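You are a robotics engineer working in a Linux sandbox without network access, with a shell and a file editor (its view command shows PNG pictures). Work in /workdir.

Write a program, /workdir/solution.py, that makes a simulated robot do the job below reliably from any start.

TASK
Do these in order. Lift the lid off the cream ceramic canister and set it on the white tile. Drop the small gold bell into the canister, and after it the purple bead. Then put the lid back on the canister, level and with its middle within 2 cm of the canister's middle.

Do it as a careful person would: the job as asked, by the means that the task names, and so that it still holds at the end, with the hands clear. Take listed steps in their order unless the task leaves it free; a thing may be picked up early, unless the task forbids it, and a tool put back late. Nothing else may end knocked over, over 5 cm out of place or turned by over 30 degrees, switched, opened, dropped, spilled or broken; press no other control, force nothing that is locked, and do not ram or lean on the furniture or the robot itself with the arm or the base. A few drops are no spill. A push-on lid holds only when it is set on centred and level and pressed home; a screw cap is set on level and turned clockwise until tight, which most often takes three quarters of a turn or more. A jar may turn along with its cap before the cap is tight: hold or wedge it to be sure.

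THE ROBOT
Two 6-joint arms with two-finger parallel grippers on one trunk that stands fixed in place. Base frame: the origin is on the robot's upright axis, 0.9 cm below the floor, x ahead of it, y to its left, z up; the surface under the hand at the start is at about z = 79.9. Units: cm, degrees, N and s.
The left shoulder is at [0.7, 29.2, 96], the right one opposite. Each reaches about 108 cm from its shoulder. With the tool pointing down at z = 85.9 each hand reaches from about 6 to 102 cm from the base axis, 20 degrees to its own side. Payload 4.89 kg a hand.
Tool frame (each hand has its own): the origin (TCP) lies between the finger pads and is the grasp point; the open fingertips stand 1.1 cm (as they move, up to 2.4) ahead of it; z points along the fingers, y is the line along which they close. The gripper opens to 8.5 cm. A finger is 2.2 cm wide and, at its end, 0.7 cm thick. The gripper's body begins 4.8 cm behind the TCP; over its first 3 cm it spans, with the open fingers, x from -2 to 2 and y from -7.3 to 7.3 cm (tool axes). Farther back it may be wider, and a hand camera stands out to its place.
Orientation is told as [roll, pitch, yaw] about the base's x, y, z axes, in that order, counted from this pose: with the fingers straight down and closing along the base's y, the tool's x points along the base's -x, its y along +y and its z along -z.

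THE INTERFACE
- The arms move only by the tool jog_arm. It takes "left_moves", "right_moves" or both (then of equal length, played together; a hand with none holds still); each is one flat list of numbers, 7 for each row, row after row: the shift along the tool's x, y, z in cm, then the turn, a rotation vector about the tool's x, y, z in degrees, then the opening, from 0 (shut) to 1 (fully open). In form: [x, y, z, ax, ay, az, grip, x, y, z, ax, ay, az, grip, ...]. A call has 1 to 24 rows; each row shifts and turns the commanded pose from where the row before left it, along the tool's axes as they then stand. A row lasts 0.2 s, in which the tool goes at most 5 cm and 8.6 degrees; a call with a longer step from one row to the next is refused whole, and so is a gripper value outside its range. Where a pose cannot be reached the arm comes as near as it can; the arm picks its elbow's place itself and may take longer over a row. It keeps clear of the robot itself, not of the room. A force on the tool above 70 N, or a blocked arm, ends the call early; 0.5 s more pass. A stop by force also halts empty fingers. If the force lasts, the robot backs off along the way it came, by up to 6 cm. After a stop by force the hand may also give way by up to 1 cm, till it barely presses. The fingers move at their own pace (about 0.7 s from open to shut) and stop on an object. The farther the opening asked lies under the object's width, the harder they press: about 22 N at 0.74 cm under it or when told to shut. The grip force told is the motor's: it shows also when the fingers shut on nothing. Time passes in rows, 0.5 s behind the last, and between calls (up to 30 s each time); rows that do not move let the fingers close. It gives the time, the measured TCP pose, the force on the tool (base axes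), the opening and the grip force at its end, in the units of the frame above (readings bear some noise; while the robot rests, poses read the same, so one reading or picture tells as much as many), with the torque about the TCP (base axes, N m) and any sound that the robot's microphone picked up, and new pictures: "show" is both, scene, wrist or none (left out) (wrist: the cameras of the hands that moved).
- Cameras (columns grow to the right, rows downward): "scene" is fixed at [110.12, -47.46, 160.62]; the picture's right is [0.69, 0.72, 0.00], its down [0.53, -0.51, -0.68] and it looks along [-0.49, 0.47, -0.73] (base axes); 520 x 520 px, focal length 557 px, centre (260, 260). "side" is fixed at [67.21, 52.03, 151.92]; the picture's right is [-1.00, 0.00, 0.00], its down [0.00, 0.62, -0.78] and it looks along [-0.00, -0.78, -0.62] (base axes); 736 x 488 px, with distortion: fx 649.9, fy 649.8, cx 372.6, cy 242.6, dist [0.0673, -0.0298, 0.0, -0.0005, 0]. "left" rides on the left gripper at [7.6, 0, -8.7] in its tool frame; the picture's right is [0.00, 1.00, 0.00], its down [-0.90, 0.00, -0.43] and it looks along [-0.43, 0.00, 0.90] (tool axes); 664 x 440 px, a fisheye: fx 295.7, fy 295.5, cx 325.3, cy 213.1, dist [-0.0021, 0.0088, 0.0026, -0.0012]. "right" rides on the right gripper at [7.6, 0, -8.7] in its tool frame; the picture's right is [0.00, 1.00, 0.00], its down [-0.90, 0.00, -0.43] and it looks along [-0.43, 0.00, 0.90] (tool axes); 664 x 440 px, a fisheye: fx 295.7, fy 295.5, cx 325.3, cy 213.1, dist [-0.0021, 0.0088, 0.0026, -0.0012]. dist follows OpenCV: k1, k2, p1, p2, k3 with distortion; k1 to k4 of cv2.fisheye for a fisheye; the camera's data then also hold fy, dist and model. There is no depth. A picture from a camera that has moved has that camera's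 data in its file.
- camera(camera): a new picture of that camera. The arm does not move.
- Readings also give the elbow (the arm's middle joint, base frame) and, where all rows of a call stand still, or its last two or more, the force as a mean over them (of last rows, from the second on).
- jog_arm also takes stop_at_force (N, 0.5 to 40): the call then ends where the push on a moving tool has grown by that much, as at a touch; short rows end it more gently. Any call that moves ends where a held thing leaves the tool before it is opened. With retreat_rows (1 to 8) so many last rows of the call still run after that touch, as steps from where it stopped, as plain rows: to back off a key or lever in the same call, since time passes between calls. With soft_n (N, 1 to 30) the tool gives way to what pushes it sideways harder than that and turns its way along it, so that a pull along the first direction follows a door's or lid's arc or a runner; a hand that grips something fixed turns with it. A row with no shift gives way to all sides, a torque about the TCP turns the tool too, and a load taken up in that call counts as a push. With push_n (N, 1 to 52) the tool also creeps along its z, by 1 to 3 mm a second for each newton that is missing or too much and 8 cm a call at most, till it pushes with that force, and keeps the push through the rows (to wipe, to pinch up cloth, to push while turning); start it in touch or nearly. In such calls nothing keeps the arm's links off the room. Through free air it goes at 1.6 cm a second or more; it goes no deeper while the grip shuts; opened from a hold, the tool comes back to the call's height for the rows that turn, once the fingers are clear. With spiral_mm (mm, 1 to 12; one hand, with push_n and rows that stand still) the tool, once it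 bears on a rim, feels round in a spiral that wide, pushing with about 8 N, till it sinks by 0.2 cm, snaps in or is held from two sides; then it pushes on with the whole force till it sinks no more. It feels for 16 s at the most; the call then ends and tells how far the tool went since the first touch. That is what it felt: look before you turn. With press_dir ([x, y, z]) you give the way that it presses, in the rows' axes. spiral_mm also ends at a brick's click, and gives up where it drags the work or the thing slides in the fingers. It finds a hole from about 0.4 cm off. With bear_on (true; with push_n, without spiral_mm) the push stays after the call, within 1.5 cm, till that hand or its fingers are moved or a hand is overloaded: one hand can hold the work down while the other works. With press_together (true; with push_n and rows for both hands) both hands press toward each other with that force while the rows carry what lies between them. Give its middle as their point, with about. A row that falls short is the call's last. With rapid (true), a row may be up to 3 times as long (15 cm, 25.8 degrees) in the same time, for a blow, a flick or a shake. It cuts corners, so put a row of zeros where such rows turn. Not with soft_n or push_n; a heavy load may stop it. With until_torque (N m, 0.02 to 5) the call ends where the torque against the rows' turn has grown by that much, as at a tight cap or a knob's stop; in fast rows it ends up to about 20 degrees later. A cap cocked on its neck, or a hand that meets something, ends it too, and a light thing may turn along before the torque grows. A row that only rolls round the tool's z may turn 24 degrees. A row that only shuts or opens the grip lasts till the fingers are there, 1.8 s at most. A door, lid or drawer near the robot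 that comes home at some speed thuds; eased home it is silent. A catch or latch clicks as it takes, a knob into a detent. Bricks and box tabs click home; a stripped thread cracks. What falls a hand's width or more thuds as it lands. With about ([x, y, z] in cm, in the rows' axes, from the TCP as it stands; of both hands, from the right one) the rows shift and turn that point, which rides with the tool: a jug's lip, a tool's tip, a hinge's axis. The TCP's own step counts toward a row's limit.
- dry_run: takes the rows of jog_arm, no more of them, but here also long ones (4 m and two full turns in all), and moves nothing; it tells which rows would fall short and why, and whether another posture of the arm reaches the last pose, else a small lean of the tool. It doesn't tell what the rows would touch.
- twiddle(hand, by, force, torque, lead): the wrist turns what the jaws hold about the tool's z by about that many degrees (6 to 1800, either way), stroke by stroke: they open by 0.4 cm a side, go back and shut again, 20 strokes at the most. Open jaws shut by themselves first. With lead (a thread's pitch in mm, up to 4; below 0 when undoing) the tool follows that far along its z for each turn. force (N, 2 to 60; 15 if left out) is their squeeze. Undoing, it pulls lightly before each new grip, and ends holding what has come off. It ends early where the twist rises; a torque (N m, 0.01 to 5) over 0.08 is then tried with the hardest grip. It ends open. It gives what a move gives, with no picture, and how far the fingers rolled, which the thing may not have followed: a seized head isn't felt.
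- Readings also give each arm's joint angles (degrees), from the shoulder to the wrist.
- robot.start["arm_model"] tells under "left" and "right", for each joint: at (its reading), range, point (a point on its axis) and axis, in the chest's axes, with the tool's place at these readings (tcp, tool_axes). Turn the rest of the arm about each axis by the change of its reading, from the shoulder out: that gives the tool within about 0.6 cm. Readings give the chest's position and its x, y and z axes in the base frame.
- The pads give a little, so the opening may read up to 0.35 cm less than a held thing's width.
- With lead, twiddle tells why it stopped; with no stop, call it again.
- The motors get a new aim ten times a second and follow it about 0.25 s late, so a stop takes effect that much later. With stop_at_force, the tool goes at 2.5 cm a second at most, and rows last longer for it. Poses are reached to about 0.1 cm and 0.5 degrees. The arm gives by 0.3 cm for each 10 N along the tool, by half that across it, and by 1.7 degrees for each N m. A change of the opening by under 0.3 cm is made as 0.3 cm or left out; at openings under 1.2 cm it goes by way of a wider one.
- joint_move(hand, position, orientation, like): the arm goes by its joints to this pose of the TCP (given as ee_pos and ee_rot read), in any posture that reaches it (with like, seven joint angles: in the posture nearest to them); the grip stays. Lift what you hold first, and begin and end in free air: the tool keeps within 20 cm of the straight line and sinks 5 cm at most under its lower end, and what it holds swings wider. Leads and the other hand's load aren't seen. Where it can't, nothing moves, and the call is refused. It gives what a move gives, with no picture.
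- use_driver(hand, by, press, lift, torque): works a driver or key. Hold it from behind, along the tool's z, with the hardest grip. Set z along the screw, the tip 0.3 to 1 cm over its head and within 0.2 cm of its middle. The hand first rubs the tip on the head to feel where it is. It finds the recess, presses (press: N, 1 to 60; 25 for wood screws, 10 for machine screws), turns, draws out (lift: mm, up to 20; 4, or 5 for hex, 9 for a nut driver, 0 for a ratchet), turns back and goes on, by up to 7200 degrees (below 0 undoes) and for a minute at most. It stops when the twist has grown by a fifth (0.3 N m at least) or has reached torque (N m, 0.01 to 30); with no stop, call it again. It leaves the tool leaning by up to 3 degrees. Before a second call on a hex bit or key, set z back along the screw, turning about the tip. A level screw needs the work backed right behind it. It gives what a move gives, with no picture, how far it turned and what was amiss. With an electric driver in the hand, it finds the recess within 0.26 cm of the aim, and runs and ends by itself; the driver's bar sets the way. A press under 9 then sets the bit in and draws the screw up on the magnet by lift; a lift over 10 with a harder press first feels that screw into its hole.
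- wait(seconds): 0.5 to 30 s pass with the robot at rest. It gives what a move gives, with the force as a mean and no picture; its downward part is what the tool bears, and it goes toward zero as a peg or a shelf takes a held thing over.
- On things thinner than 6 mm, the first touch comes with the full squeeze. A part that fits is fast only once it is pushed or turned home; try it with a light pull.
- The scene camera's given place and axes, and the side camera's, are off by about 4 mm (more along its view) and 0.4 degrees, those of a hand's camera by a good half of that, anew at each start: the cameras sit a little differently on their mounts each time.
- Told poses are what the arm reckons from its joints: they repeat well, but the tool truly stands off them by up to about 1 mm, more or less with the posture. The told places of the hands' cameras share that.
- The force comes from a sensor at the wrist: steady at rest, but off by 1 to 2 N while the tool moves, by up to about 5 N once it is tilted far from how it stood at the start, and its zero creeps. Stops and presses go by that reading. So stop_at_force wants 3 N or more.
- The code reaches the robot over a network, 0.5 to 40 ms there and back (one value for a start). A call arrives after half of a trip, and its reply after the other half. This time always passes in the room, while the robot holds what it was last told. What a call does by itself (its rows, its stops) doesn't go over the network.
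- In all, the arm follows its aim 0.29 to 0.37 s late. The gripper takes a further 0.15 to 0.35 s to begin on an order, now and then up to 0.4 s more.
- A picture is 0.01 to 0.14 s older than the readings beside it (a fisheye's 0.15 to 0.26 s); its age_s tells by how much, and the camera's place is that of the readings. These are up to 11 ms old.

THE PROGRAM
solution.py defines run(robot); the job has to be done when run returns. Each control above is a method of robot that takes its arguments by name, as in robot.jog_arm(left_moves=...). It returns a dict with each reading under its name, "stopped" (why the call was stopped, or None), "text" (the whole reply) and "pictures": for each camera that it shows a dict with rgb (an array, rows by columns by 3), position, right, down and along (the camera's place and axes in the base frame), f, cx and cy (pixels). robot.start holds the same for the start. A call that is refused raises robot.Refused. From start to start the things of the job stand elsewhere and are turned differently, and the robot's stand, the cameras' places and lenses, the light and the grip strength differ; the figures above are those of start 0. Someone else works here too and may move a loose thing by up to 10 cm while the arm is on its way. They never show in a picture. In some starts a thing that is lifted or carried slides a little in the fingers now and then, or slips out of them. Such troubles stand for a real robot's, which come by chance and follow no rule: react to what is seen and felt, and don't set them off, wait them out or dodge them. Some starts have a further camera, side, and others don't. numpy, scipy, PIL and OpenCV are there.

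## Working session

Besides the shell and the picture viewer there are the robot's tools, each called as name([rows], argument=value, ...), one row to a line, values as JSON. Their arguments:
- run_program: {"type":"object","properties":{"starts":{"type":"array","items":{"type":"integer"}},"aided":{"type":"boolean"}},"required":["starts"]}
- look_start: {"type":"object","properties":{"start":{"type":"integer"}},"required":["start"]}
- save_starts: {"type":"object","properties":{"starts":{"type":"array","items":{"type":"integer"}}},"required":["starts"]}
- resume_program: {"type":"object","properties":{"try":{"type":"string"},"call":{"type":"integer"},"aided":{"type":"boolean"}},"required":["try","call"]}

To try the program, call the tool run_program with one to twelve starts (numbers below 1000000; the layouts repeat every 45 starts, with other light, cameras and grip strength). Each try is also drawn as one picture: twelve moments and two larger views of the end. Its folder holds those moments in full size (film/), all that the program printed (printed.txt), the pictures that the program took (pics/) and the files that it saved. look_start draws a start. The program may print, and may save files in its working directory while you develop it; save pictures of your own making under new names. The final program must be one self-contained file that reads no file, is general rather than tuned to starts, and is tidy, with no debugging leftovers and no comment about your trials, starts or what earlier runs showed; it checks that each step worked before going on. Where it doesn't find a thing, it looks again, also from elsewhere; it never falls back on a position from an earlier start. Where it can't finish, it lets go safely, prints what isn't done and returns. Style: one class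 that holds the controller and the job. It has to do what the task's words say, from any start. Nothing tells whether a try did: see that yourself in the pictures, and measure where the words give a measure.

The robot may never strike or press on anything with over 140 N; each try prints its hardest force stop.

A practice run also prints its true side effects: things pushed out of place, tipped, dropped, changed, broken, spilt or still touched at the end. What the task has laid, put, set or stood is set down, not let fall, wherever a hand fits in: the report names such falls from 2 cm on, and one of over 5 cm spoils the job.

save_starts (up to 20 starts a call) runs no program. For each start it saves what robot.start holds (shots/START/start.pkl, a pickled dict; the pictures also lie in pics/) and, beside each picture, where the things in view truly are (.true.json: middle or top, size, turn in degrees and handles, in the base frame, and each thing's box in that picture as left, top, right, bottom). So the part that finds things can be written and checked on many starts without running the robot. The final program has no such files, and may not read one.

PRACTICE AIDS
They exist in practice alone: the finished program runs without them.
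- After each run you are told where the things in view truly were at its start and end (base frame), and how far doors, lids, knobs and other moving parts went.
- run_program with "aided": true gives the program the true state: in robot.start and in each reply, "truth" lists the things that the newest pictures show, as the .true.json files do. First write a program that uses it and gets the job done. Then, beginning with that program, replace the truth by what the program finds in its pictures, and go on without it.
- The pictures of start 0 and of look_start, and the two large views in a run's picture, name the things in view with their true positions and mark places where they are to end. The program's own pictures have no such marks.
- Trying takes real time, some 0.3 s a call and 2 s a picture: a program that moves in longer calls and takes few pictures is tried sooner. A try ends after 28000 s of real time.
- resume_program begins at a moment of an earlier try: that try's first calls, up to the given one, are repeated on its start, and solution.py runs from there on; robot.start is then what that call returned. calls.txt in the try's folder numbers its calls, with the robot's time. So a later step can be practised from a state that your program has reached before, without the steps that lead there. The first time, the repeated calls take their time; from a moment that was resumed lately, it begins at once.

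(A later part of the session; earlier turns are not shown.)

```bash
cd /workdir; cat runs/007_start51/log.txt | cut -c1-170 | grep -v "spot_near\|fit_circle"
```

```text
        true canister lid [87.9, 18.8, 91.1] yaw -180.0 tilt 0
        true fern tile [92.2, -18.6, 80.0] yaw 6.0 tilt 0
        true jingle bell [97.6, 23.9, 80.7] yaw 180.0 tilt 0
        true canister [87.9, 18.8, 84.7] yaw -180.0 tilt 0
        true wooden bead [100.6, 10.5, 80.5] yaw -97.0 tilt 0
* spot ['lid'] (([88.5, 17.5]), (1.0541567)) 
* spot ['lid'] (([87.25, 18.  ]), (1.2228854)) 
* spot ['lid'] (([87.25, 18.25]), (1.710934)) 
* spot ['lid'] (([87.75, 18.5 ]), (2.5780828)) 
* spot ['lid'] (([87.5 , 18.75]), (2.7375157)) 
* spot ['lid'] (([87.25, 18.75]), (2.2595522)) 
* spot ['lid'] (([86. , 19.5]), (1.5014503)) 
* spot ['lid'] (([85.75, 20.25]), (0.95055336)) 
* search ['lid'] 90.9 at [87.5  18.75] ERR [-0.4  -0.05]
    1 . 4.6 r [49.99, -34.03, 112.97] [0.1, 0.0, -19.2] F [0.8, 0.0, 0.0] w 8.53 
    2 . 9.4 l [84.21, 20.34, 101.43] [0.2, 22.4, 154.1] F [-0.4, 1.7, -0.6] w 8.53 
    3 cam left
        true thimble [101.0, 22.9, 80.8] yaw -173.0 tilt 0
* spot ['lid'] (([88.5, 17.5]), (1.2101133)) 
* spot ['lid'] (([87.75, 18.25]), (1.4809564)) 
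* spot ['lid'] (([87.75, 18.5 ]), (2.3239136)) 
* spot ['lid'] (([88. , 18.5]), (3.477043)) 
* spot ['lid'] (([87.75, 18.75]), (3.584153)) 
* spot ['lid'] (([87.5, 19. ]), (2.7922018)) 
* spot ['lid'] (([86. , 19.5]), (1.5110514)) 
* spot ['lid'] (([89.25, 18.5 ]), (1.1709343)) 
* search ['lid'] 90.9 at [87.75 18.75] ERR [-0.15 -0.05]
* see ['lid'] 0.4853817411471469 at [88.23 18.78] ERR [ 0.33 -0.02]
* lid_rise [] -0.27403999916033683 
* spot ['tile'] (([ 92. , -18.5]), (3.324197)) 
* search ['tile'] 80.32596000083966 at [ 92.  -18.5] ERR [-0.2  0.1]
* survey [] None tableERR 0.03
* plan_lid [] ('right', (46.471669972578106), (37.5)) 
    4 . 16.9 l [49.91, 33.99, 112.65] [-0.2, 0.3, 164.7] F [-0.8, 0.9, 0.8] w 8.53 
    5 . 21.3 r [88.72, -20.16, 98.29] [-0.2, 22.7, -154.7] F [-0.7, 0.8, -1.7] w 8.53 
    6 cam right
* see ['tile'] 0.6324555320335803 at [ 92.6 -18.3] ERR [0.4 0.3]
* plan_lid [] ('right', (46.471669972578106), (37.5)) 
* plan_lid [] ('right', (46.471669972578106), (37.5)) 
    7 . 24.3 r [87.84, 18.26, 98.03] [0.1, 37.3, -133.9] F [-1.4, -0.3, -3.9] w 8.53 
    8 cam right
* see ['lid'] 0.4466406927864163 at [87.97 19.14] ERR [0.07 0.34]
    9 . 25.8 r [87.58, 18.66, 97.0] [0.0, 37.4, -133.5] F [-1.1, 0.3, -3.5] w 4.21 
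    10 . 27.7 r [87.51, 18.61, 94.51] [0.0, 37.4, -133.5] F [-1.2, 0.4, -3.2] w 4.21 
    11 . 30.9 r [87.49, 18.65, 93.55] [0.1, 37.4, -133.4] F [-0.9, 0.5, -2.2] w 4.21 stopped in row 14 (right hand): TOUCH; the commanded pose now lies on the row's line,
* touch_down ['right'] 0.1057727031329847 tableERR 0.03
    12 . 31.8 r [87.59, 18.7, 93.98] [0.0, 37.4, -133.5] F [-1.2, 0.0, -3.8] w 4.21 
    13 . 33.9 r [87.6, 18.7, 93.98] [0.1, 37.6, -133.4] F [-1.2, 0.1, -3.7] w 2.03 
    14 . 35.2 r [87.57, 18.67, 95.55] [0.1, 37.6, -133.4] F [-1.1, 0.3, -4.9] w 2.03 
    15 . 36.2 r [87.5, 18.67, 98.26] [-0.4, 37.8, -133.8] F [-1.0, 0.4, -4.7] w 2.03 
    16 . 40.7 r [92.23, -18.77, 98.34] [-0.1, 37.2, -133.5] F [-0.7, 0.4, -4.7] w 2.03 
    17 . 45.7 r [92.16, -18.82, 87.64] [0.2, 37.7, -133.4] F [-1.0, 0.4, -4.1] w 2.03 
    18 cam right
        true canister lid [92.4, -18.6, 84.8] yaw -179.0 tilt 0
* look_with_lid ['right'] [ 0.32  0.31 -3.41] 
    19 . 47.2 r [92.31, -18.62, 86.49] [-0.1, 37.3, -133.5] F [-1.1, 0.2, -4.4] w 2.03 
    20 . 51.3 r [92.31, -18.6, 85.08] [0.2, 37.6, -133.4] F [-0.7, 0.9, -2.8] w 2.03 stopped in row 18 (right hand): TOUCH; the commanded pose now lies on the row's line,
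* touch_down ['right'] -0.16171664855504275 tableERR 0.13
    21 . 52.6 r [92.31, -18.6, 85.07] [0.2, 37.6, -133.4] F [-0.8, 0.3, -3.3] w 2.67 
    22 . 53.8 r [92.31, -18.6, 85.07] [0.2, 37.6, -133.4] F [-0.8, 0.4, -3.4] w 3.48 
    23 . 55.1 r [92.3, -18.64, 89.04] [0.2, 37.6, -133.4] F [-0.9, 0.7, -4.0] w 3.48 
    24 . 56.8 r [92.3, -18.64, 89.07] [0.2, 37.6, -133.4] F [-0.7, 0.3, -4.0] w 8.53 
    25 . 58.4 r [92.18, -18.78, 98.31] [-0.6, 37.4, -133.9] F [-1.2, 0.3, -4.1] w 8.53 
    26 cam right
        true canister lid [92.5, -18.4, 82.2] yaw -179.0 tilt 0
* see ['lid'] 0.07679808029535751 at [ 92.68 -18.29] ERR [0.18 0.11]
* see ['tile'] 0.3162277660168874 at [ 92.3 -18.4] ERR [0.1 0.2]
* open_canister [] None 
    27 cam scene
    28 cam right
    29 cam left
    30 cam side
* spot ['canister'] (([87.75, 18.5 ]), (1.8835181)) 
* search ['canister'] 89.83173270397265 at [87.75 18.5 ] ERR [-0.15 -0.3 ]
* spot ['bell'] (([97.25, 23.75]), (1.1822158)) 
* search ['bell'] 80.78173270397265 at [97.25 23.75] ERR [-0.35 -0.15]
    31 . 61.9 r [49.93, -33.94, 112.73] [0.2, 0.4, -139.8] F [0.6, -0.1, -0.2] w 8.53 
    32 . 65.2 l [93.76, 25.02, 94.83] [-0.1, 22.3, 158.6] F [-1.1, 1.2, 0.0] w 8.53 
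    33 cam left
* see ['bell'] 0.7071067811868861 at [97.95 23.85] ERR [ 0.35 -0.05]
* see ['canister'] 0.5674225976473549 at [88.29 18.68] ERR [ 0.39 -0.12]
* see_trinkets [] None [[98.1, 23.9], [101.3, 22.9], [101.1, 10.8]]
* plan_pick ['bell'] None 
    34 . 68.8 l [76.03, 20.49, 101.81] [0.0, 22.7, 152.4] F [0.0, 1.4, -0.2] w 8.53 
    35 cam left
* see_trinkets [] None []
* plan_pick ['bell'] ('left', 3.9, ([ 97.65,  23.97,  82.6 , -21.16,  17.5 ]), ([ 97.65,  23.97,  94.83, -21.16,  17.5 ])) 
* plan_room ['bell'] [84.29 18.68] 
    36 . 70.3 l [84.98, 20.2, 94.82] [0.3, 22.5, 154.3] F [-0.2, 1.4, -0.4] w 8.53 
    37 cam left
* see ['canister'] 0.014739601148621249 at [88.29 18.7 ] ERR [ 0.39 -0.1 ]
    38 . 72.1 l [89.69, 22.88, 94.91] [-0.2, 20.2, 154.2] F [-0.7, 0.6, 0.3] w 2.61 
    39 . 74.7 l [89.71, 22.92, 90.01] [0.2, 19.9, 154.3] F [0.4, 0.6, 0.8] w 2.61 
    40 . 76.2 l [89.71, 22.92, 90.0] [0.1, 19.9, 154.2] F [0.8, 1.2, 1.0] w 0.67 
    41 . 79.3 l [85.73, 22.87, 91.01] [-0.1, 19.9, 154.2] F [0.6, 1.2, -1.7] w 0.67 
    42 . 80.1 l [85.75, 22.85, 90.97] [-0.1, 19.9, 154.2] F [0.4, 1.2, -2.2] w 0.67 
    43 . 84.0 l [85.81, 22.84, 90.0] [0.1, 20.3, 154.2] F [0.1, 1.2, 0.7] w 0.67 stopped in row 17 (left hand): TOUCH; the commanded pose now lies on the row's line, as f
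* touch_down ['left'] -0.03173270397265071 tableERR 0.13
    44 . 85.3 l [85.81, 22.84, 90.0] [0.1, 20.2, 154.2] F [-0.3, 1.2, 0.3] w 1.33 
    45 . 86.3 l [85.81, 22.84, 90.0] [0.1, 20.2, 154.2] F [-0.1, 1.3, 0.1] w 2.12 
    46 . 87.6 l [85.7, 22.81, 94.83] [0.1, 20.3, 154.2] F [-0.1, 0.9, -0.9] w 2.12 
* move_canister [] None 
    47 . 89.5 l [85.7, 22.83, 94.81] [-0.1, 20.0, 154.2] F [0.2, 0.9, -0.1] w 8.47 
    48 . 90.8 l [94.52, 25.19, 94.83] [0.2, 22.4, 158.8] F [-1.2, 1.6, 0.1] w 8.47 
    49 cam left
        true canister [84.3, 18.7, 84.7] yaw -176.0 tilt 0
* see ['bell'] 4.0194366942304643e-13 at [97.95 23.85] ERR [ 0.35 -0.05]
* see ['canister'] inf at [84.29 18.68] ERR [-0.01 -0.02]
* see_trinkets [] None [[98.0, 23.9], [101.2, 23.0], [101.0, 10.9]]
* plan_pick ['bell'] ('left', 3.9, ([ 97.65,  23.97,  82.6 , -21.16,  17.5 ]), ([ 97.65,  23.97,  94.83, -21.16,  17.5 ])) 
    50 . 92.6 l [97.6, 23.91, 94.79] [0.0, 17.4, 158.8] F [-0.8, 1.3, 0.3] w 3.92 
    51 . 96.9 l [97.7, 24.0, 85.67] [0.0, 17.4, 158.8] F [0.0, 1.2, 0.5] w 3.92 
    52 cam left
* see ['bell'] 0.10000000000003695 at [97.85 23.85] ERR [ 0.25 -0.05]
    53 . 97.8 l [97.6, 23.96, 85.58] [0.0, 17.4, 158.8] F [0.3, 0.6, 0.7] w 3.92 
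    54 . 99.7 l [97.59, 23.95, 82.98] [0.0, 17.4, 158.8] F [-0.2, 1.1, 1.5] w 3.92 
    55 . 102.7 l [97.52, 23.97, 82.25] [0.0, 17.8, 158.8] F [-0.6, 0.7, 1.2] w 3.92 stopped in row 13 (left hand): TOUCH; the commanded pose now lies on the row's line, a
* touch_down ['left'] -0.07827497372694836 tableERR 0.13
    56 . 103.6 l [97.51, 23.97, 82.47] [0.0, 17.9, 158.8] F [-0.1, 0.8, 0.1] w 3.92 
    57 . 104.9 l [97.51, 23.98, 82.48] [0.0, 17.9, 158.8] F [-0.1, 0.8, 0.3] w 1.36 
    58 . 106.3 l [97.67, 23.94, 85.6] [0.0, 17.2, 158.8] F [-0.4, 0.6, -0.8] w 1.36 
    59 . 108.0 l [97.68, 23.95, 94.75] [0.0, 17.2, 159.3] F [-0.1, 1.2, 0.3] w 1.36 
    60 . 110.0 l [83.83, 18.92, 94.84] [0.3, 22.8, 158.4] F [0.1, 1.1, -0.1] w 1.36 
    61 cam left
        true jingle bell [84.1, 18.8, 93.1] yaw 178.0 tilt 5
* see ['canister'] 0.06860162548752718 at [84.35 18.72] ERR [0.05 0.02]
    62 . 111.8 l [83.94, 18.86, 92.11] [-0.5, 22.7, 158.1] F [-0.1, 1.0, 0.3] w 1.36 
    63 cam left
        true jingle bell [84.2, 18.8, 90.4] yaw 178.0 tilt 5
* see ['canister'] 0.09879345378802551 at [84.44 18.73] ERR [0.14 0.03]
    64 . 113.7 l [83.94, 18.87, 92.11] [-0.5, 22.7, 158.1] F [-0.3, 1.2, 0.2] w 1.91  heard: thud
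    65 . 115.0 l [83.94, 18.86, 92.11] [-0.5, 22.7, 158.1] F [-0.5, 1.0, 0.2] w 2.73 
    66 . 116.1 l [83.93, 18.92, 94.84] [-0.1, 23.1, 158.3] F [-0.1, 1.4, 0.3] w 2.73 
    67 . 117.7 l [83.98, 18.94, 94.84] [0.1, 22.9, 158.4] F [-0.4, 1.5, -0.4] w 8.53 
    68 . 118.7 l [81.13, 20.37, 94.81] [0.0, 22.5, 153.1] F [-0.7, 0.8, 0.4] w 8.53 
    69 cam left
        true jingle bell [86.2, 20.9, 80.7] yaw 146.0 tilt 90
* see ['canister'] 0.09479454994076214 at [84.42 18.82] ERR [0.12 0.12]
* contents [] ['bell'] 
* drop_ball ['bell'] None 
    70 cam scene
    71 cam right
    72 cam left
    73 cam side
* spot ['canister'] (([84.25, 18.75]), (1.5187143)) 
* search ['canister'] 89.83173270397265 at [84.25 18.75] ERR [-0.05  0.05]
* spot ['bead'] (([100.25,  10.5 ]), (2.210062)) 
* search ['bead'] 80.63173270397265 at [100.25  10.5 ] ERR [-0.35  0.  ]
    74 . 120.9 l [97.03, 12.27, 94.88] [0.1, 22.4, 152.0] F [-0.4, 1.4, 1.1] w 8.53 
    75 cam left
* see ['bead'] 0.8062257748301132 at [101.05  10.4 ] ERR [ 0.45 -0.1 ]
* see ['canister'] inf at [84.25 18.75] ERR [-0.05  0.05]
* see_trinkets [] None [[101.0, 10.3], [101.5, 23.0], [112.0, 7.0]]
* plan_pick ['bead'] ('left', 3.9, ([100.62,  10.63,  82.62, -28.38,  22.5 ]), ([ 98.39,  11.84,  94.83, -28.38,  22.5 ])) 
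    76 . 122.8 l [98.43, 11.94, 94.81] [0.1, 22.5, 151.6] F [-0.3, 0.8, -0.4] w 3.92 
    77 . 127.2 l [100.12, 10.86, 85.63] [0.1, 22.5, 151.6] F [0.1, 0.7, 0.4] w 3.92 
    78 cam left
* see ['bead'] 0.36055512754641095 at [100.75  10.6 ] ERR [0.15 0.1 ]
    79 . 128.1 l [99.75, 11.13, 85.62] [0.1, 22.6, 151.6] F [-0.4, 0.5, 0.5] w 3.92 
    80 . 129.9 l [100.29, 10.85, 82.98] [-0.3, 22.9, 151.4] F [-0.2, 1.5, 0.4] w 3.92 
    81 . 132.8 l [100.31, 10.85, 82.24] [0.0, 22.5, 151.5] F [-0.1, 1.0, 1.1] w 3.92 stopped in row 12 (left hand): TOUCH; the commanded pose now lies on the row's line, 
* touch_down ['left'] -0.11069351327034838 tableERR 0.13
    82 . 133.7 l [100.27, 10.86, 82.48] [0.1, 22.5, 151.6] F [-0.3, 0.9, -0.2] w 3.92 
    83 . 135.1 l [100.25, 10.85, 82.48] [-0.1, 22.2, 151.9] F [0.2, 1.0, 0.1] w 1.83 
    84 . 136.6 l [100.16, 10.9, 85.63] [-0.1, 22.3, 151.3] F [0.1, 1.4, -0.4] w 1.83 
    85 . 138.4 l [98.37, 11.95, 94.81] [0.2, 22.7, 151.9] F [0.2, 0.7, 0.5] w 1.83 
    86 . 140.6 l [83.89, 18.94, 94.81] [0.2, 22.3, 153.5] F [-0.5, 0.6, -0.3] w 1.83 
    87 cam left
        true wooden bead [84.3, 18.7, 92.9] yaw -97.0 tilt 0
* see ['canister'] 0.15560807529941031 at [84.39 18.82] ERR [0.09 0.12]
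    88 . 142.4 l [83.99, 18.98, 92.15] [-0.2, 22.6, 153.3] F [-0.1, 1.0, 1.1] w 1.83 
    89 cam left
        true wooden bead [84.4, 18.8, 90.2] yaw -97.0 tilt 0
* see ['canister'] 0.09273291103185972 at [84.42 18.73] ERR [0.12 0.03]
    90 . 143.7 l [83.99, 18.98, 92.15] [-0.2, 22.6, 153.3] F [-0.1, 1.2, 0.9] w 2.44 
    91 . 145.0 l [83.99, 18.98, 92.15] [-0.2, 22.6, 153.3] F [-0.2, 1.5, 0.8] w 3.25 
    92 . 146.1 l [84.02, 19.01, 94.87] [0.2, 22.2, 153.5] F [-0.2, 1.9, 0.4] w 3.25 
    93 . 147.7 l [84.01, 19.0, 94.87] [0.2, 22.2, 153.5] F [-0.2, 1.6, -0.1] w 8.53 
    94 . 148.6 l [81.1, 20.41, 94.8] [-0.3, 22.6, 153.4] F [0.3, 0.9, -0.5] w 8.53 
    95 cam left
        true wooden bead [84.6, 19.2, 80.9] yaw -95.0 tilt 0
* see ['canister'] 0.17436528258736114 at [84.3  18.86] ERR [0.   0.16]
* contents [] ['bell', 'bead'] 
* drop_ball ['bead'] None 
    96 . 149.5 l [80.98, 20.51, 94.83] [0.2, 22.2, 153.5] F [0.3, 0.4, 0.0] w 8.53 
    97 cam left
* see ['canister'] 0.18369116514860553 at [84.45 18.76] ERR [0.15 0.06]
    98 . 150.4 l [81.13, 20.44, 94.81] [-0.2, 22.5, 153.4] F [0.7, 0.8, 0.5] w 8.53 
    99 cam left
* see ['canister'] 0.042971163450156905 at [84.47 18.72] ERR [0.17 0.02]
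    100 . 152.2 l [86.0, 22.87, 94.85] [0.2, 20.1, 153.5] F [-0.6, 0.8, -0.1] w 2.55 
    101 . 154.8 l [85.94, 22.84, 90.02] [0.2, 20.1, 153.5] F [0.2, 0.9, 0.9] w 2.55 
    102 . 156.5 l [86.01, 22.86, 90.03] [0.0, 20.1, 153.5] F [-0.3, 0.1, 0.4] w 0.61 
    103 . 159.3 l [89.77, 22.89, 91.0] [0.0, 20.0, 153.5] F [-0.5, 0.9, -2.3] w 0.61 
    104 . 160.2 l [89.79, 22.76, 90.92] [0.0, 20.0, 153.5] F [-0.8, 0.8, -2.2] w 0.61 
    105 . 163.8 l [89.7, 22.83, 90.04] [0.0, 20.1, 153.4] F [0.9, 0.4, 1.3] w 0.61 stopped in row 15 (left hand): TOUCH; the commanded pose now lies on the row's line, as
* touch_down ['left'] 0.008267296027355542 tableERR 0.13
    106 . 165.5 l [89.7, 22.83, 90.03] [0.0, 20.1, 153.5] F [0.2, 0.4, 0.8] w 1.19 
    107 . 166.7 l [89.7, 22.83, 90.03] [0.0, 20.1, 153.5] F [0.3, 0.5, 0.8] w 2.0 
    108 . 168.0 l [89.79, 22.88, 94.81] [0.0, 20.1, 153.5] F [0.1, 1.0, -0.4] w 2.0 
* move_canister [] None 
    109 . 169.9 l [89.81, 22.84, 94.79] [0.0, 20.1, 153.5] F [-0.2, 0.3, 0.0] w 8.53 
    110 . 170.9 l [84.94, 20.26, 94.83] [-0.2, 22.3, 154.3] F [0.1, 1.0, 0.1] w 8.53 
    111 cam left
        true jingle bell [90.0, 20.9, 80.7] yaw 146.0 tilt 90
        true canister [88.1, 18.8, 84.7] yaw -176.0 tilt 0
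        true wooden bead [88.3, 19.3, 80.9] yaw -94.0 tilt 0
* see ['canister'] 0.18639921026288053 at [88.13 18.77] ERR [ 0.03 -0.03]
* plan_lid [] ('right', (46.505898876122), (37.5)) 
    112 . 173.8 l [50.08, 34.07, 112.89] [-0.1, 0.2, 165.0] F [0.2, 0.3, 1.3] w 8.53 
    113 . 178.0 r [86.4, 17.35, 98.24] [0.3, 29.7, -138.1] F [-0.9, 0.3, -2.6] w 8.53 
    114 cam right
* see ['canister'] 0.18060763391170434 at [88.25 18.91] ERR [0.15 0.11]
* plan_lid [] ('right', (46.524304025264684), (37.5)) 
* plan_lid [] ('right', (46.524304025264684), (37.5)) 
    115 . 180.8 r [92.13, -18.86, 98.19] [-0.4, 37.8, -134.1] F [-1.5, 0.4, -4.2] w 8.53 
    116 cam right
* see ['lid'] 0.23819890547867983 at [ 92.65 -18.53] ERR [ 0.15 -0.13]
    117 . 185.4 r [92.22, -19.03, 89.1] [0.2, 37.6, -133.3] F [-1.2, 0.3, -3.5] w 8.53 
    118 cam right
* see ['lid'] 0.20038100432887723 at [ 92.62 -18.33] ERR [0.12 0.07]
    119 . 187.1 r [92.12, -18.81, 88.19] [0.0, 37.2, -133.4] F [-0.7, 0.4, -3.4] w 4.21 
    120 . 188.9 r [92.23, -18.79, 85.61] [0.2, 37.7, -133.2] F [-1.2, 0.3, -3.7] w 4.21 
    121 . 192.3 r [92.21, -18.81, 84.6] [-0.3, 37.9, -133.5] F [-1.3, 0.5, -2.5] w 4.23 stopped in row 14 (right hand): TOUCH; the commanded pose now lies on the row's li
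* touch_down ['right'] -0.04999999999999716 tableERR 0.13
    122 . 193.2 r [92.2, -18.83, 85.07] [0.0, 37.3, -133.8] F [-1.0, 0.3, -4.0] w 4.21 
    123 . 194.6 r [92.2, -18.84, 85.08] [0.0, 37.3, -133.8] F [-0.7, 0.1, -3.8] w 2.03 
    124 . 195.9 r [92.2, -18.82, 86.58] [0.0, 37.2, -133.8] F [-1.1, 0.4, -4.9] w 2.03 
    125 . 197.8 r [92.11, -18.99, 98.33] [0.0, 37.2, -133.4] F [-1.0, 0.1, -4.6] w 2.03 
    126 . 201.8 r [81.28, 11.58, 98.48] [-0.2, 37.8, -133.5] F [-1.1, 0.0, -4.1] w 2.03 
    127 cam right
        true canister lid [81.6, 12.0, 95.6] yaw -179.0 tilt 1
* look_with_lid ['right'] [ 0.45  0.52 -3.41] 
* see ['canister'] 0.1381049508171659 at [88.17 19.02] ERR [0.07 0.22]
    128 . 203.6 r [87.74, 18.52, 98.31] [0.3, 37.6, -133.2] F [-1.4, -0.4, -4.6] w 2.03 
    129 . 204.9 r [87.75, 18.48, 96.61] [0.0, 37.2, -133.4] F [-1.4, -0.1, -4.4] w 2.03 
    130 cam right
        true canister lid [88.1, 18.9, 93.7] yaw -179.0 tilt 0
* look_with_lid ['right'] [ 0.44  0.44 -3.41] 
* check_rim_hidden [] None 
    131 . 206.3 r [87.73, 18.61, 95.27] [-0.3, 37.8, -134.1] F [-1.7, 0.1, -4.1] w 2.03 
    132 . 210.3 r [87.73, 18.61, 93.98] [0.2, 37.5, -133.3] F [-1.0, 0.1, -2.9] w 2.03 stopped in row 18 (right hand): TOUCH; the commanded pose now lies on the row's lin
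* touch_down ['right'] -0.16152011027145363 tableERR 0.13
    133 . 212.0 r [87.73, 18.61, 93.99] [0.2, 37.5, -133.3] F [-1.1, 0.0, -2.9] w 2.61 
    134 . 213.3 r [87.73, 18.61, 93.99] [0.2, 37.5, -133.3] F [-1.0, -0.3, -3.2] w 3.39 
    135 . 214.6 r [87.64, 18.55, 98.02] [0.2, 37.5, -133.3] F [-0.9, 0.5, -4.5] w 3.39 
    136 . 216.2 r [87.66, 18.62, 97.97] [0.2, 37.5, -133.3] F [-0.9, 0.8, -3.8] w 8.53 
    137 . 217.1 r [87.7, 18.53, 98.39] [-0.4, 37.7, -133.7] F [-1.3, 0.2, -3.8] w 8.53 
    138 cam right
        true canister lid [88.1, 19.0, 91.1] yaw -179.0 tilt 0
* see ['lid'] 0.04731489965112864 at [88.17 19.07] ERR [0.07 0.07]
* check_rim_hidden [] None 
* close_canister [] None 
    139 . 220.8 r [49.93, -33.87, 112.98] [-0.1, 0.3, -166.6] F [0.3, 0.4, -0.6] w 8.53 
mount {'left': array([-0.2 , -0.12, -0.2 ]), 'right': array([0.04, 0.06, 0.08])}
```

View /workdir/runs/007_start51/film.png

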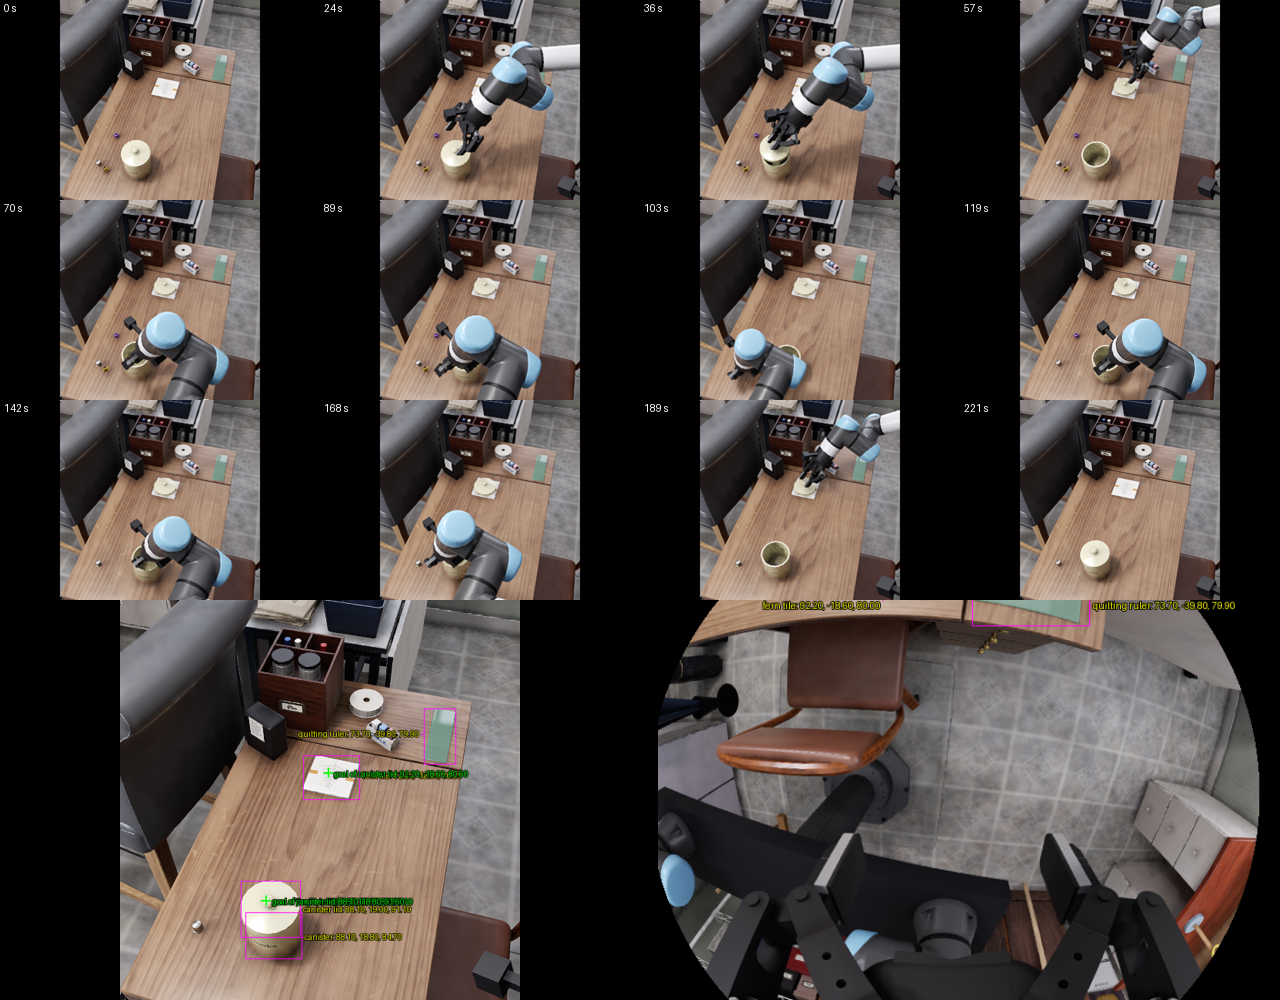

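run_program(starts=[90,91,92,93,94,95,96,97,98,99,100,101], aided=true)

```text
start 90: the program ran to its end; ended at 152 s after 104 calls; force stops 0; side effects: none; picture: runs/008_start90/film.png
truly, at the start (base frame, cm): canister lid middle [91.5, -6.0, 90.6], turned -5.0 degrees; fern tile middle [85.3, -24.5, 79.5], turned -159.0 degrees; jingle bell middle [84.6, -12.2, 80.2], turned 130.0 degrees; canister middle [91.5, -6.0, 84.2], turned -5.0 degrees; wooden bead middle [79.6, -7.6, 80.0], turned -120.0 degrees; chalk stick middle [67.6, -49.2, 81.6], turned 144.0 degrees; chalk stick middle [69.3, -50.5, 81.6], turned 144.0 degrees
truly, at the end (base frame, cm): canister lid middle [91.5, -5.9, 90.6], turned -6.0 degrees; fern tile middle [85.3, -24.5, 79.5], turned -159.0 degrees; canister middle [91.5, -6.0, 84.2], turned -5.0 degrees; wooden bead middle [91.6, -5.4, 80.4], turned -111.0 degrees; chalk stick middle [67.6, -49.2, 81.6], turned 144.0 degrees; quilting ruler middle [56.3, -54.2, 79.4], turned 174.0 degrees; chalk stick middle [69.3, -50.5, 81.6], turned 144.0 degrees; chalk box middle [69.3, -50.5, 80.8], turned 144.0 degrees; chalk stick middle [71.0, -51.7, 81.6], turned 144.0 degrees
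truly, parts that move: sewing cabinet lid turns from 0 (shut) to 180 (open) degrees: -0 at the start, -0 to -0 on the way, -0 at the end; fourth walnut drawer slides from 0 (shut) to 281 (open) mm: 0 at the start, 0 to 0 on the way, 0 at the end
The job is done.

start 91: the program ran to its end; ended at 186 s after 127 calls; force stops 0; side effects: none; picture: runs/008_start91/film.png
truly, at the start (base frame, cm): canister lid middle [94.0, -4.4, 91.0], turned 66.0 degrees; fern tile middle [94.5, -18.7, 79.9], turned 7.0 degrees; jingle bell middle [84.0, 17.2, 80.5], turned 111.0 degrees; canister middle [94.0, -4.4, 84.6], turned 66.0 degrees; wooden bead middle [93.9, 14.8, 80.4], turned -56.0 degrees
truly, at the end (base frame, cm): canister lid middle [93.9, -4.2, 91.0], turned 71.0 degrees; fern tile middle [94.5, -18.7, 79.9], turned 7.0 degrees; jingle bell middle [95.1, -5.3, 80.9], turned -26.0 degrees; canister middle [94.0, -4.4, 84.6], turned 66.0 degrees; wooden bead middle [94.6, -3.3, 80.7], turned 95.0 degrees; quilting ruler middle [61.2, -44.0, 79.7], turned 177.0 degrees; chalk stick middle [72.2, -38.5, 82.0], turned 147.0 degrees; chalk stick middle [73.9, -39.7, 82.0], turned 147.0 degrees; chalk box middle [73.9, -39.7, 81.2], turned 147.0 degrees; chalk stick middle [75.7, -40.8, 82.0], turned 147.0 degrees
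truly, parts that move: sewing cabinet lid turns from 0 (shut) to 180 (open) degrees: -0 at the start, -0 to -0 on the way, -0 at the end
Trying to set the lid on the tile: the lid is not in the fingers.
The job is done.

start 92: the program ran to its end; ended at 197 s after 120 calls; force stops 0; side effects: none; picture: runs/008_start92/film.png
truly, at the start (base frame, cm): canister lid middle [86.8, 17.4, 90.4], turned 66.0 degrees; fern tile middle [86.8, -19.9, 79.3], turned 124.0 degrees; jingle bell middle [77.1, 2.8, 80.0], turned -33.0 degrees; canister middle [86.8, 17.4, 84.0], turned 66.0 degrees; wooden bead middle [94.3, 6.9, 79.8], turned -156.0 degrees; chalk stick middle [68.2, -39.9, 81.4], turned 145.0 degrees; chalk stick middle [69.9, -41.1, 81.4], turned 145.0 degrees; quilting ruler middle [57.0, -45.0, 79.1], turned 175.0 degrees; chalk box middle [69.9, -41.1, 80.6], turned 145.0 degrees; chalk stick middle [71.6, -42.3, 81.4], turned 145.0 degrees; sewing cabinet lid middle [78.9, -5.6, 78.1], turned to -0.0 degrees (shut 0.0, open 180.0)
truly, at the end (base frame, cm): canister lid middle [86.9, 17.4, 90.4], turned 66.0 degrees; fern tile middle [86.8, -19.9, 79.3], turned 124.0 degrees; canister middle [86.8, 17.4, 84.0], turned 66.0 degrees; wooden bead middle [89.0, 15.8, 80.2], turned -83.0 degrees; quilting ruler middle [57.0, -45.0, 79.1], turned 175.0 degrees; chalk stick middle [68.2, -39.9, 81.4], turned 145.0 degrees; chalk stick middle [69.9, -41.1, 81.4], turned 145.0 degrees; chalk box middle [69.9, -41.1, 80.6], turned 145.0 degrees; chalk stick middle [71.6, -42.3, 81.4], turned 145.0 degrees; pin jar middle [87.6, -46.2, 93.0], turned -115.0 degrees; ribbon spool middle [75.0, -51.6, 80.1], turned 88.0 degrees
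truly, parts that move: sewing cabinet lid turns from 0 (shut) to 180 (open) degrees: -0 at the start, -0 to -0 on the way, -0 at the end
Trying to drop the bead in: the bead is not where it should be.
The job is done.

start 93: the program ran to its end; ended at 167 s after 107 calls; force stops 0; side effects: none; picture: runs/008_start93/film.png
truly, at the start (base frame, cm): canister lid middle [86.8, 12.4, 91.2], turned 147.0 degrees; fern tile middle [94.2, -5.1, 80.1], turned 133.0 degrees; jingle bell middle [83.2, 20.9, 80.8], turned 2.0 degrees; canister middle [86.8, 12.4, 84.8], turned 147.0 degrees; wooden bead middle [96.8, 31.3, 80.6], turned 161.0 degrees; chalk stick middle [75.8, -30.5, 82.2], turned 154.0 degrees; quilting ruler middle [65.6, -37.2, 79.9], turned -176.0 degrees; chalk stick middle [77.7, -31.4, 82.2], turned 154.0 degrees; chalk box middle [77.7, -31.4, 81.4], turned 154.0 degrees; chalk stick middle [79.6, -32.3, 82.2], turned 154.0 degrees
truly, at the end (base frame, cm): canister lid middle [86.7, 12.5, 91.2], turned 142.0 degrees; fern tile middle [94.2, -5.1, 80.1], turned 133.0 degrees; jingle bell middle [85.8, 13.8, 81.2], turned 15.0 degrees; canister middle [86.8, 12.4, 84.8], turned 147.0 degrees; wooden bead middle [87.3, 15.0, 81.0], turned -63.0 degrees; quilting ruler middle [65.6, -37.2, 79.9], turned -176.0 degrees; chalk stick middle [75.8, -30.5, 82.2], turned 154.0 degrees; chalk stick middle [77.7, -31.4, 82.2], turned 154.0 degrees; chalk box middle [77.7, -31.4, 81.4], turned 154.0 degrees; chalk stick middle [79.6, -32.3, 82.2], turned 154.0 degrees
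truly, parts that move: sewing cabinet lid turns from 0 (shut) to 180 (open) degrees: -0 at the start, -0 to -0 on the way, -0 at the end
The job is done.

start 94: the program ran to its end; ended at 167 s after 107 calls; force stops 0; side effects: none; picture: runs/008_start94/film.png
truly, at the start (base frame, cm): canister lid middle [91.6, 4.1, 90.6], turned -175.0 degrees; fern tile middle [96.3, -10.0, 79.5], turned 9.0 degrees; jingle bell middle [93.9, 25.3, 80.2], turned 140.0 degrees; canister middle [91.6, 4.1, 84.2], turned -175.0 degrees; wooden bead middle [89.4, 12.1, 80.0], turned 103.0 degrees
truly, at the end (base frame, cm): canister lid middle [91.6, 4.2, 90.6], turned -175.0 degrees; fern tile middle [96.3, -10.0, 79.5], turned 9.0 degrees; jingle bell middle [89.1, 4.4, 80.2], turned -173.0 degrees; canister middle [91.6, 4.1, 84.2], turned -175.0 degrees; wooden bead middle [93.9, 6.3, 80.4], turned 31.0 degrees; quilting ruler middle [64.9, -42.5, 79.3], turned -179.0 degrees; chalk stick middle [75.5, -36.1, 81.6], turned 151.0 degrees; chalk stick middle [77.3, -37.2, 81.6], turned 151.0 degrees; chalk box middle [77.3, -37.2, 80.8], turned 151.0 degrees; chalk stick middle [79.2, -38.2, 81.6], turned 151.0 degrees
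truly, parts that move: sewing cabinet lid turns from 0 (shut) to 180 (open) degrees: -0 at the start, -0 to -0 on the way, -0 at the end
The job is done.

start 95: the program ran to its end; ended at 243 s after 143 calls; force stops 0; side effects: none; picture: runs/008_start95/film.png
truly, at the start (base frame, cm): canister lid middle [91.6, -12.4, 90.7], turned -1.0 degrees; fern tile middle [86.6, -30.2, 79.6], turned -36.0 degrees; jingle bell middle [93.6, 2.1, 80.3], turned 22.0 degrees; canister middle [91.6, -12.4, 84.3], turned -1.0 degrees; wooden bead middle [101.5, -3.1, 80.1], turned -161.0 degrees; chalk stick middle [73.3, -47.9, 81.7], turned 145.0 degrees; chalk stick middle [75.0, -49.1, 81.7], turned 145.0 degrees; quilting ruler middle [62.1, -53.0, 79.5], turned 175.0 degrees; chalk box middle [75.0, -49.1, 80.9], turned 145.0 degrees; chalk stick middle [76.7, -50.3, 81.7], turned 145.0 degrees
truly, at the end (base frame, cm): canister lid middle [91.5, -12.5, 90.7], turned -2.0 degrees; fern tile middle [86.6, -30.2, 79.6], turned -36.0 degrees; jingle bell middle [89.2, -14.3, 80.3], turned -58.0 degrees; canister middle [91.6, -12.6, 84.3], turned -1.0 degrees; wooden bead middle [91.3, -14.1, 80.5], turned 77.0 degrees; quilting ruler middle [62.1, -53.0, 79.5], turned 175.0 degrees; chalk stick middle [73.3, -47.9, 81.7], turned 145.0 degrees; chalk stick middle [75.0, -49.1, 81.7], turned 145.0 degrees; chalk box middle [75.0, -49.1, 80.9], turned 145.0 degrees; chalk stick middle [76.7, -50.3, 81.7], turned 145.0 degrees
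truly, parts that move: sewing cabinet lid turns from 0 (shut) to 180 (open) degrees: -0 at the start, -0 to -0 on the way, -0 at the end; fourth walnut drawer slides from 0 (shut) to 281 (open) mm: 0 at the start, 0 to 0 on the way, 0 at the end
The job is done.

start 96: the program ran to its end; ended at 233 s after 141 calls; force stops 0; side effects: none; picture: runs/008_start96/film.png
truly, at the start (base frame, cm): canister lid middle [87.9, 18.8, 90.7], turned -180.0 degrees; fern tile middle [92.2, -18.6, 79.6], turned 6.0 degrees; jingle bell middle [97.6, 23.9, 80.3], turned 180.0 degrees; canister middle [87.9, 18.8, 84.3], turned -180.0 degrees; wooden bead middle [100.6, 10.5, 80.1], turned -97.0 degrees
truly, at the end (base frame, cm): canister lid middle [88.1, 18.9, 90.7], turned -180.0 degrees; fern tile middle [92.2, -18.6, 79.6], turned 6.0 degrees; jingle bell middle [90.9, 19.5, 80.3], turned -10.0 degrees; canister middle [88.1, 18.8, 84.3], turned 177.0 degrees; wooden bead middle [89.8, 17.0, 80.5], turned -126.0 degrees; quilting ruler middle [73.8, -39.8, 79.5], turned -173.0 degrees
truly, parts that move: sewing cabinet lid turns from 0 (shut) to 180 (open) degrees: -0 at the start, -0 to -0 on the way, -0 at the end; fourth walnut drawer slides from 0 (shut) to 281 (open) mm: 0 at the start, 0 to 0 on the way, 0 at the end
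The job is done.

start 97: the program ran to its end; ended at 186 s after 126 calls; force stops 0; side effects: none; picture: runs/008_start97/film.png
truly, at the start (base frame, cm): canister lid middle [97.6, 10.0, 90.7], turned -85.0 degrees; fern tile middle [94.8, -3.9, 79.6], turned 16.0 degrees; jingle bell middle [83.8, 8.3, 80.3], turned -80.0 degrees; canister middle [97.6, 10.0, 84.3], turned -85.0 degrees; wooden bead middle [83.2, 20.9, 80.1], turned -130.0 degrees
truly, at the end (base frame, cm): canister lid middle [97.6, 10.3, 90.7], turned -80.0 degrees; fern tile middle [94.8, -3.9, 79.6], turned 16.0 degrees; canister middle [97.6, 10.0, 84.3], turned -85.0 degrees; quilting ruler middle [67.7, -38.7, 79.5], turned -176.0 degrees; chalk stick middle [77.9, -31.9, 81.7], turned 154.0 degrees; chalk stick middle [79.8, -32.8, 81.7], turned 154.0 degrees; chalk box middle [79.8, -32.8, 80.9], turned 154.0 degrees; chalk stick middle [81.7, -33.7, 81.7], turned 154.0 degrees
truly, parts that move: sewing cabinet lid turns from 0 (shut) to 180 (open) degrees: -0 at the start, -0 to -0 on the way, -0 at the end; fourth walnut drawer slides from 0 (shut) to 281 (open) mm: 0 at the start, 0 to 0 on the way, 0 at the end
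Trying to put the lid back on: the lid is not in the fingers.
The job is done.

start 98: the program ran to its end; ended at 211 s after 124 calls; force stops 0; side effects: none; picture: runs/008_start98/film.png
truly, at the start (base frame, cm): canister lid middle [94.7, -1.3, 90.2], turned 26.0 degrees; fern tile middle [92.0, -16.4, 79.1], turned 156.0 degrees; jingle bell middle [89.3, 17.7, 79.8], turned -3.0 degrees; canister middle [94.7, -1.3, 83.8], turned 26.0 degrees; wooden bead middle [94.6, 12.4, 79.6], turned 36.0 degrees; chalk stick middle [73.1, -36.4, 81.2], turned 149.0 degrees; quilting ruler middle [62.3, -42.3, 78.9], turned 179.0 degrees; chalk stick middle [74.9, -37.5, 81.2], turned 149.0 degrees; chalk box middle [74.9, -37.5, 80.4], turned 149.0 degrees; chalk stick middle [76.7, -38.6, 81.2], turned 149.0 degrees; pin jar middle [92.8, -41.2, 92.8], turned -110.0 degrees
truly, at the end (base frame, cm): canister lid middle [94.7, -1.1, 90.2], turned 27.0 degrees; fern tile middle [92.0, -16.4, 79.1], turned 156.0 degrees; jingle bell middle [94.0, -0.8, 79.8], turned 16.0 degrees; canister middle [94.7, -1.3, 83.8], turned 26.0 degrees; wooden bead middle [97.4, -1.6, 80.0], turned -158.0 degrees; quilting ruler middle [62.3, -42.3, 78.9], turned 179.0 degrees; chalk stick middle [73.1, -36.4, 81.2], turned 149.0 degrees; chalk stick middle [74.9, -37.5, 81.2], turned 149.0 degrees; chalk box middle [74.9, -37.5, 80.4], turned 149.0 degrees; chalk stick middle [76.7, -38.6, 81.2], turned 149.0 degrees
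truly, parts that move: sewing cabinet lid turns from 0 (shut) to 180 (open) degrees: -0 at the start, -0 to -0 on the way, -0 at the end
Trying to drop the bell in: the bell is not where it should be.
The job is done.

start 99: the program ran to its end; ended at 204 s after 112 calls; force stops 0; side effects: none; picture: runs/008_start99/film.png
truly, at the start (base frame, cm): canister lid middle [86.2, 9.3, 90.8], turned 82.0 degrees; fern tile middle [89.5, -31.1, 79.7], turned -159.0 degrees; jingle bell middle [66.1, 20.9, 80.3], turned 106.0 degrees; canister middle [86.2, 9.3, 84.4], turned 82.0 degrees; wooden bead middle [93.1, 19.3, 80.2], turned 117.0 degrees
truly, at the end (base frame, cm): canister lid middle [86.3, 9.6, 90.8], turned 81.0 degrees; fern tile middle [89.5, -31.1, 79.7], turned -159.0 degrees; jingle bell middle [86.2, 6.9, 80.4], turned -22.0 degrees; canister middle [86.2, 9.3, 84.4], turned 82.0 degrees; wooden bead middle [86.2, 10.4, 80.6], turned 157.0 degrees; quilting ruler middle [65.3, -47.8, 79.5], turned 180.0 degrees; chalk stick middle [76.0, -41.8, 81.8], turned 150.0 degrees; chalk stick middle [77.8, -42.8, 81.8], turned 150.0 degrees; chalk box middle [77.8, -42.8, 81.0], turned 150.0 degrees; chalk stick middle [79.6, -43.9, 81.8], turned 150.0 degrees
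truly, parts that move: sewing cabinet lid turns from 0 (shut) to 180 (open) degrees: -0 at the start, -0 to -0 on the way, -0 at the end
The job is done.

start 100: the program ran to its end; ended at 167 s after 106 calls; force stops 0; side effects: none; picture: runs/008_start100/film.png
truly, at the start (base frame, cm): canister lid middle [95.0, -1.4, 91.1], turned -130.0 degrees; fern tile middle [91.3, -21.3, 80.0], turned -135.0 degrees; jingle bell middle [89.3, 16.9, 80.6], turned 89.0 degrees; canister middle [95.0, -1.4, 84.7], turned -130.0 degrees; wooden bead middle [84.6, 14.6, 80.5], turned 2.0 degrees; chalk stick middle [72.0, -41.4, 82.1], turned 145.0 degrees; chalk stick middle [73.8, -42.6, 82.1], turned 145.0 degrees; chalk stick middle [75.5, -43.8, 82.1], turned 145.0 degrees; chalk box middle [73.8, -42.6, 81.3], turned 145.0 degrees; quilting ruler middle [60.9, -46.5, 79.8], turned 175.0 degrees; pin jar middle [91.4, -47.6, 93.7], turned -114.0 degrees; ribbon spool middle [78.9, -53.1, 80.8], turned 89.0 degrees; pin jar middle [97.4, -48.1, 93.7], turned 6.0 degrees; marker middle [89.7, -55.6, 87.3], turned 65.0 degrees; wooden caddy middle [93.6, -50.8, 87.2], turned 175.0 degrees
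truly, at the end (base frame, cm): canister lid middle [94.9, -1.4, 91.1], turned -131.0 degrees; fern tile middle [91.3, -21.3, 80.0], turned -135.0 degrees; jingle bell middle [94.1, -3.5, 80.7], turned 117.0 degrees; canister middle [95.0, -1.4, 84.7], turned -130.0 degrees; wooden bead middle [96.2, -4.0, 80.8], turned 158.0 degrees; quilting ruler middle [60.9, -46.5, 79.8], turned 175.0 degrees; chalk stick middle [72.0, -41.4, 82.1], turned 145.0 degrees; chalk stick middle [73.8, -42.6, 82.1], turned 145.0 degrees; chalk box middle [73.8, -42.6, 81.3], turned 145.0 degrees; chalk stick middle [75.5, -43.8, 82.1], turned 145.0 degrees
truly, parts that move: sewing cabinet lid turns from 0 (shut) to 180 (open) degrees: -0 at the start, -0 to -0 on the way, -0 at the end
The job is done.

start 101: the program ran to its end; ended at 174 s after 106 calls; force stops 0; side effects: none; picture: runs/008_start101/film.png
truly, at the start (base frame, cm): canister lid middle [94.5, 13.8, 89.5], turned -45.0 degrees; fern tile middle [89.5, -20.4, 78.4], turned -94.0 degrees; jingle bell middle [101.9, 29.3, 79.1], turned 66.0 degrees; canister middle [94.5, 13.8, 83.1], turned -45.0 degrees; wooden bead middle [100.9, 5.3, 78.9], turned -66.0 degrees; quilting ruler middle [68.6, -38.1, 78.3], turned -175.0 degrees; chalk stick middle [78.8, -31.2, 80.5], turned 155.0 degrees; chalk stick middle [80.7, -32.1, 80.5], turned 155.0 degrees; chalk box middle [80.7, -32.1, 79.7], turned 155.0 degrees; chalk stick middle [82.6, -33.0, 80.5], turned 155.0 degrees
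truly, at the end (base frame, cm): canister lid middle [94.4, 13.9, 89.5], turned -45.0 degrees; fern tile middle [89.5, -20.4, 78.4], turned -94.0 degrees; canister middle [94.5, 13.8, 83.1], turned -45.0 degrees; wooden bead middle [92.5, 12.4, 79.3], turned -106.0 degrees; quilting ruler middle [68.6, -38.1, 78.3], turned -175.0 degrees; chalk stick middle [78.8, -31.2, 80.5], turned 155.0 degrees; chalk stick middle [80.7, -32.1, 80.5], turned 155.0 degrees; chalk box middle [80.7, -32.1, 79.7], turned 155.0 degrees; chalk stick middle [82.6, -33.0, 80.5], turned 155.0 degrees
truly, parts that move: sewing cabinet lid turns from 0 (shut) to 180 (open) degrees: -0 at the start, -0 to -0 on the way, -0 at the end
The job is done.
```

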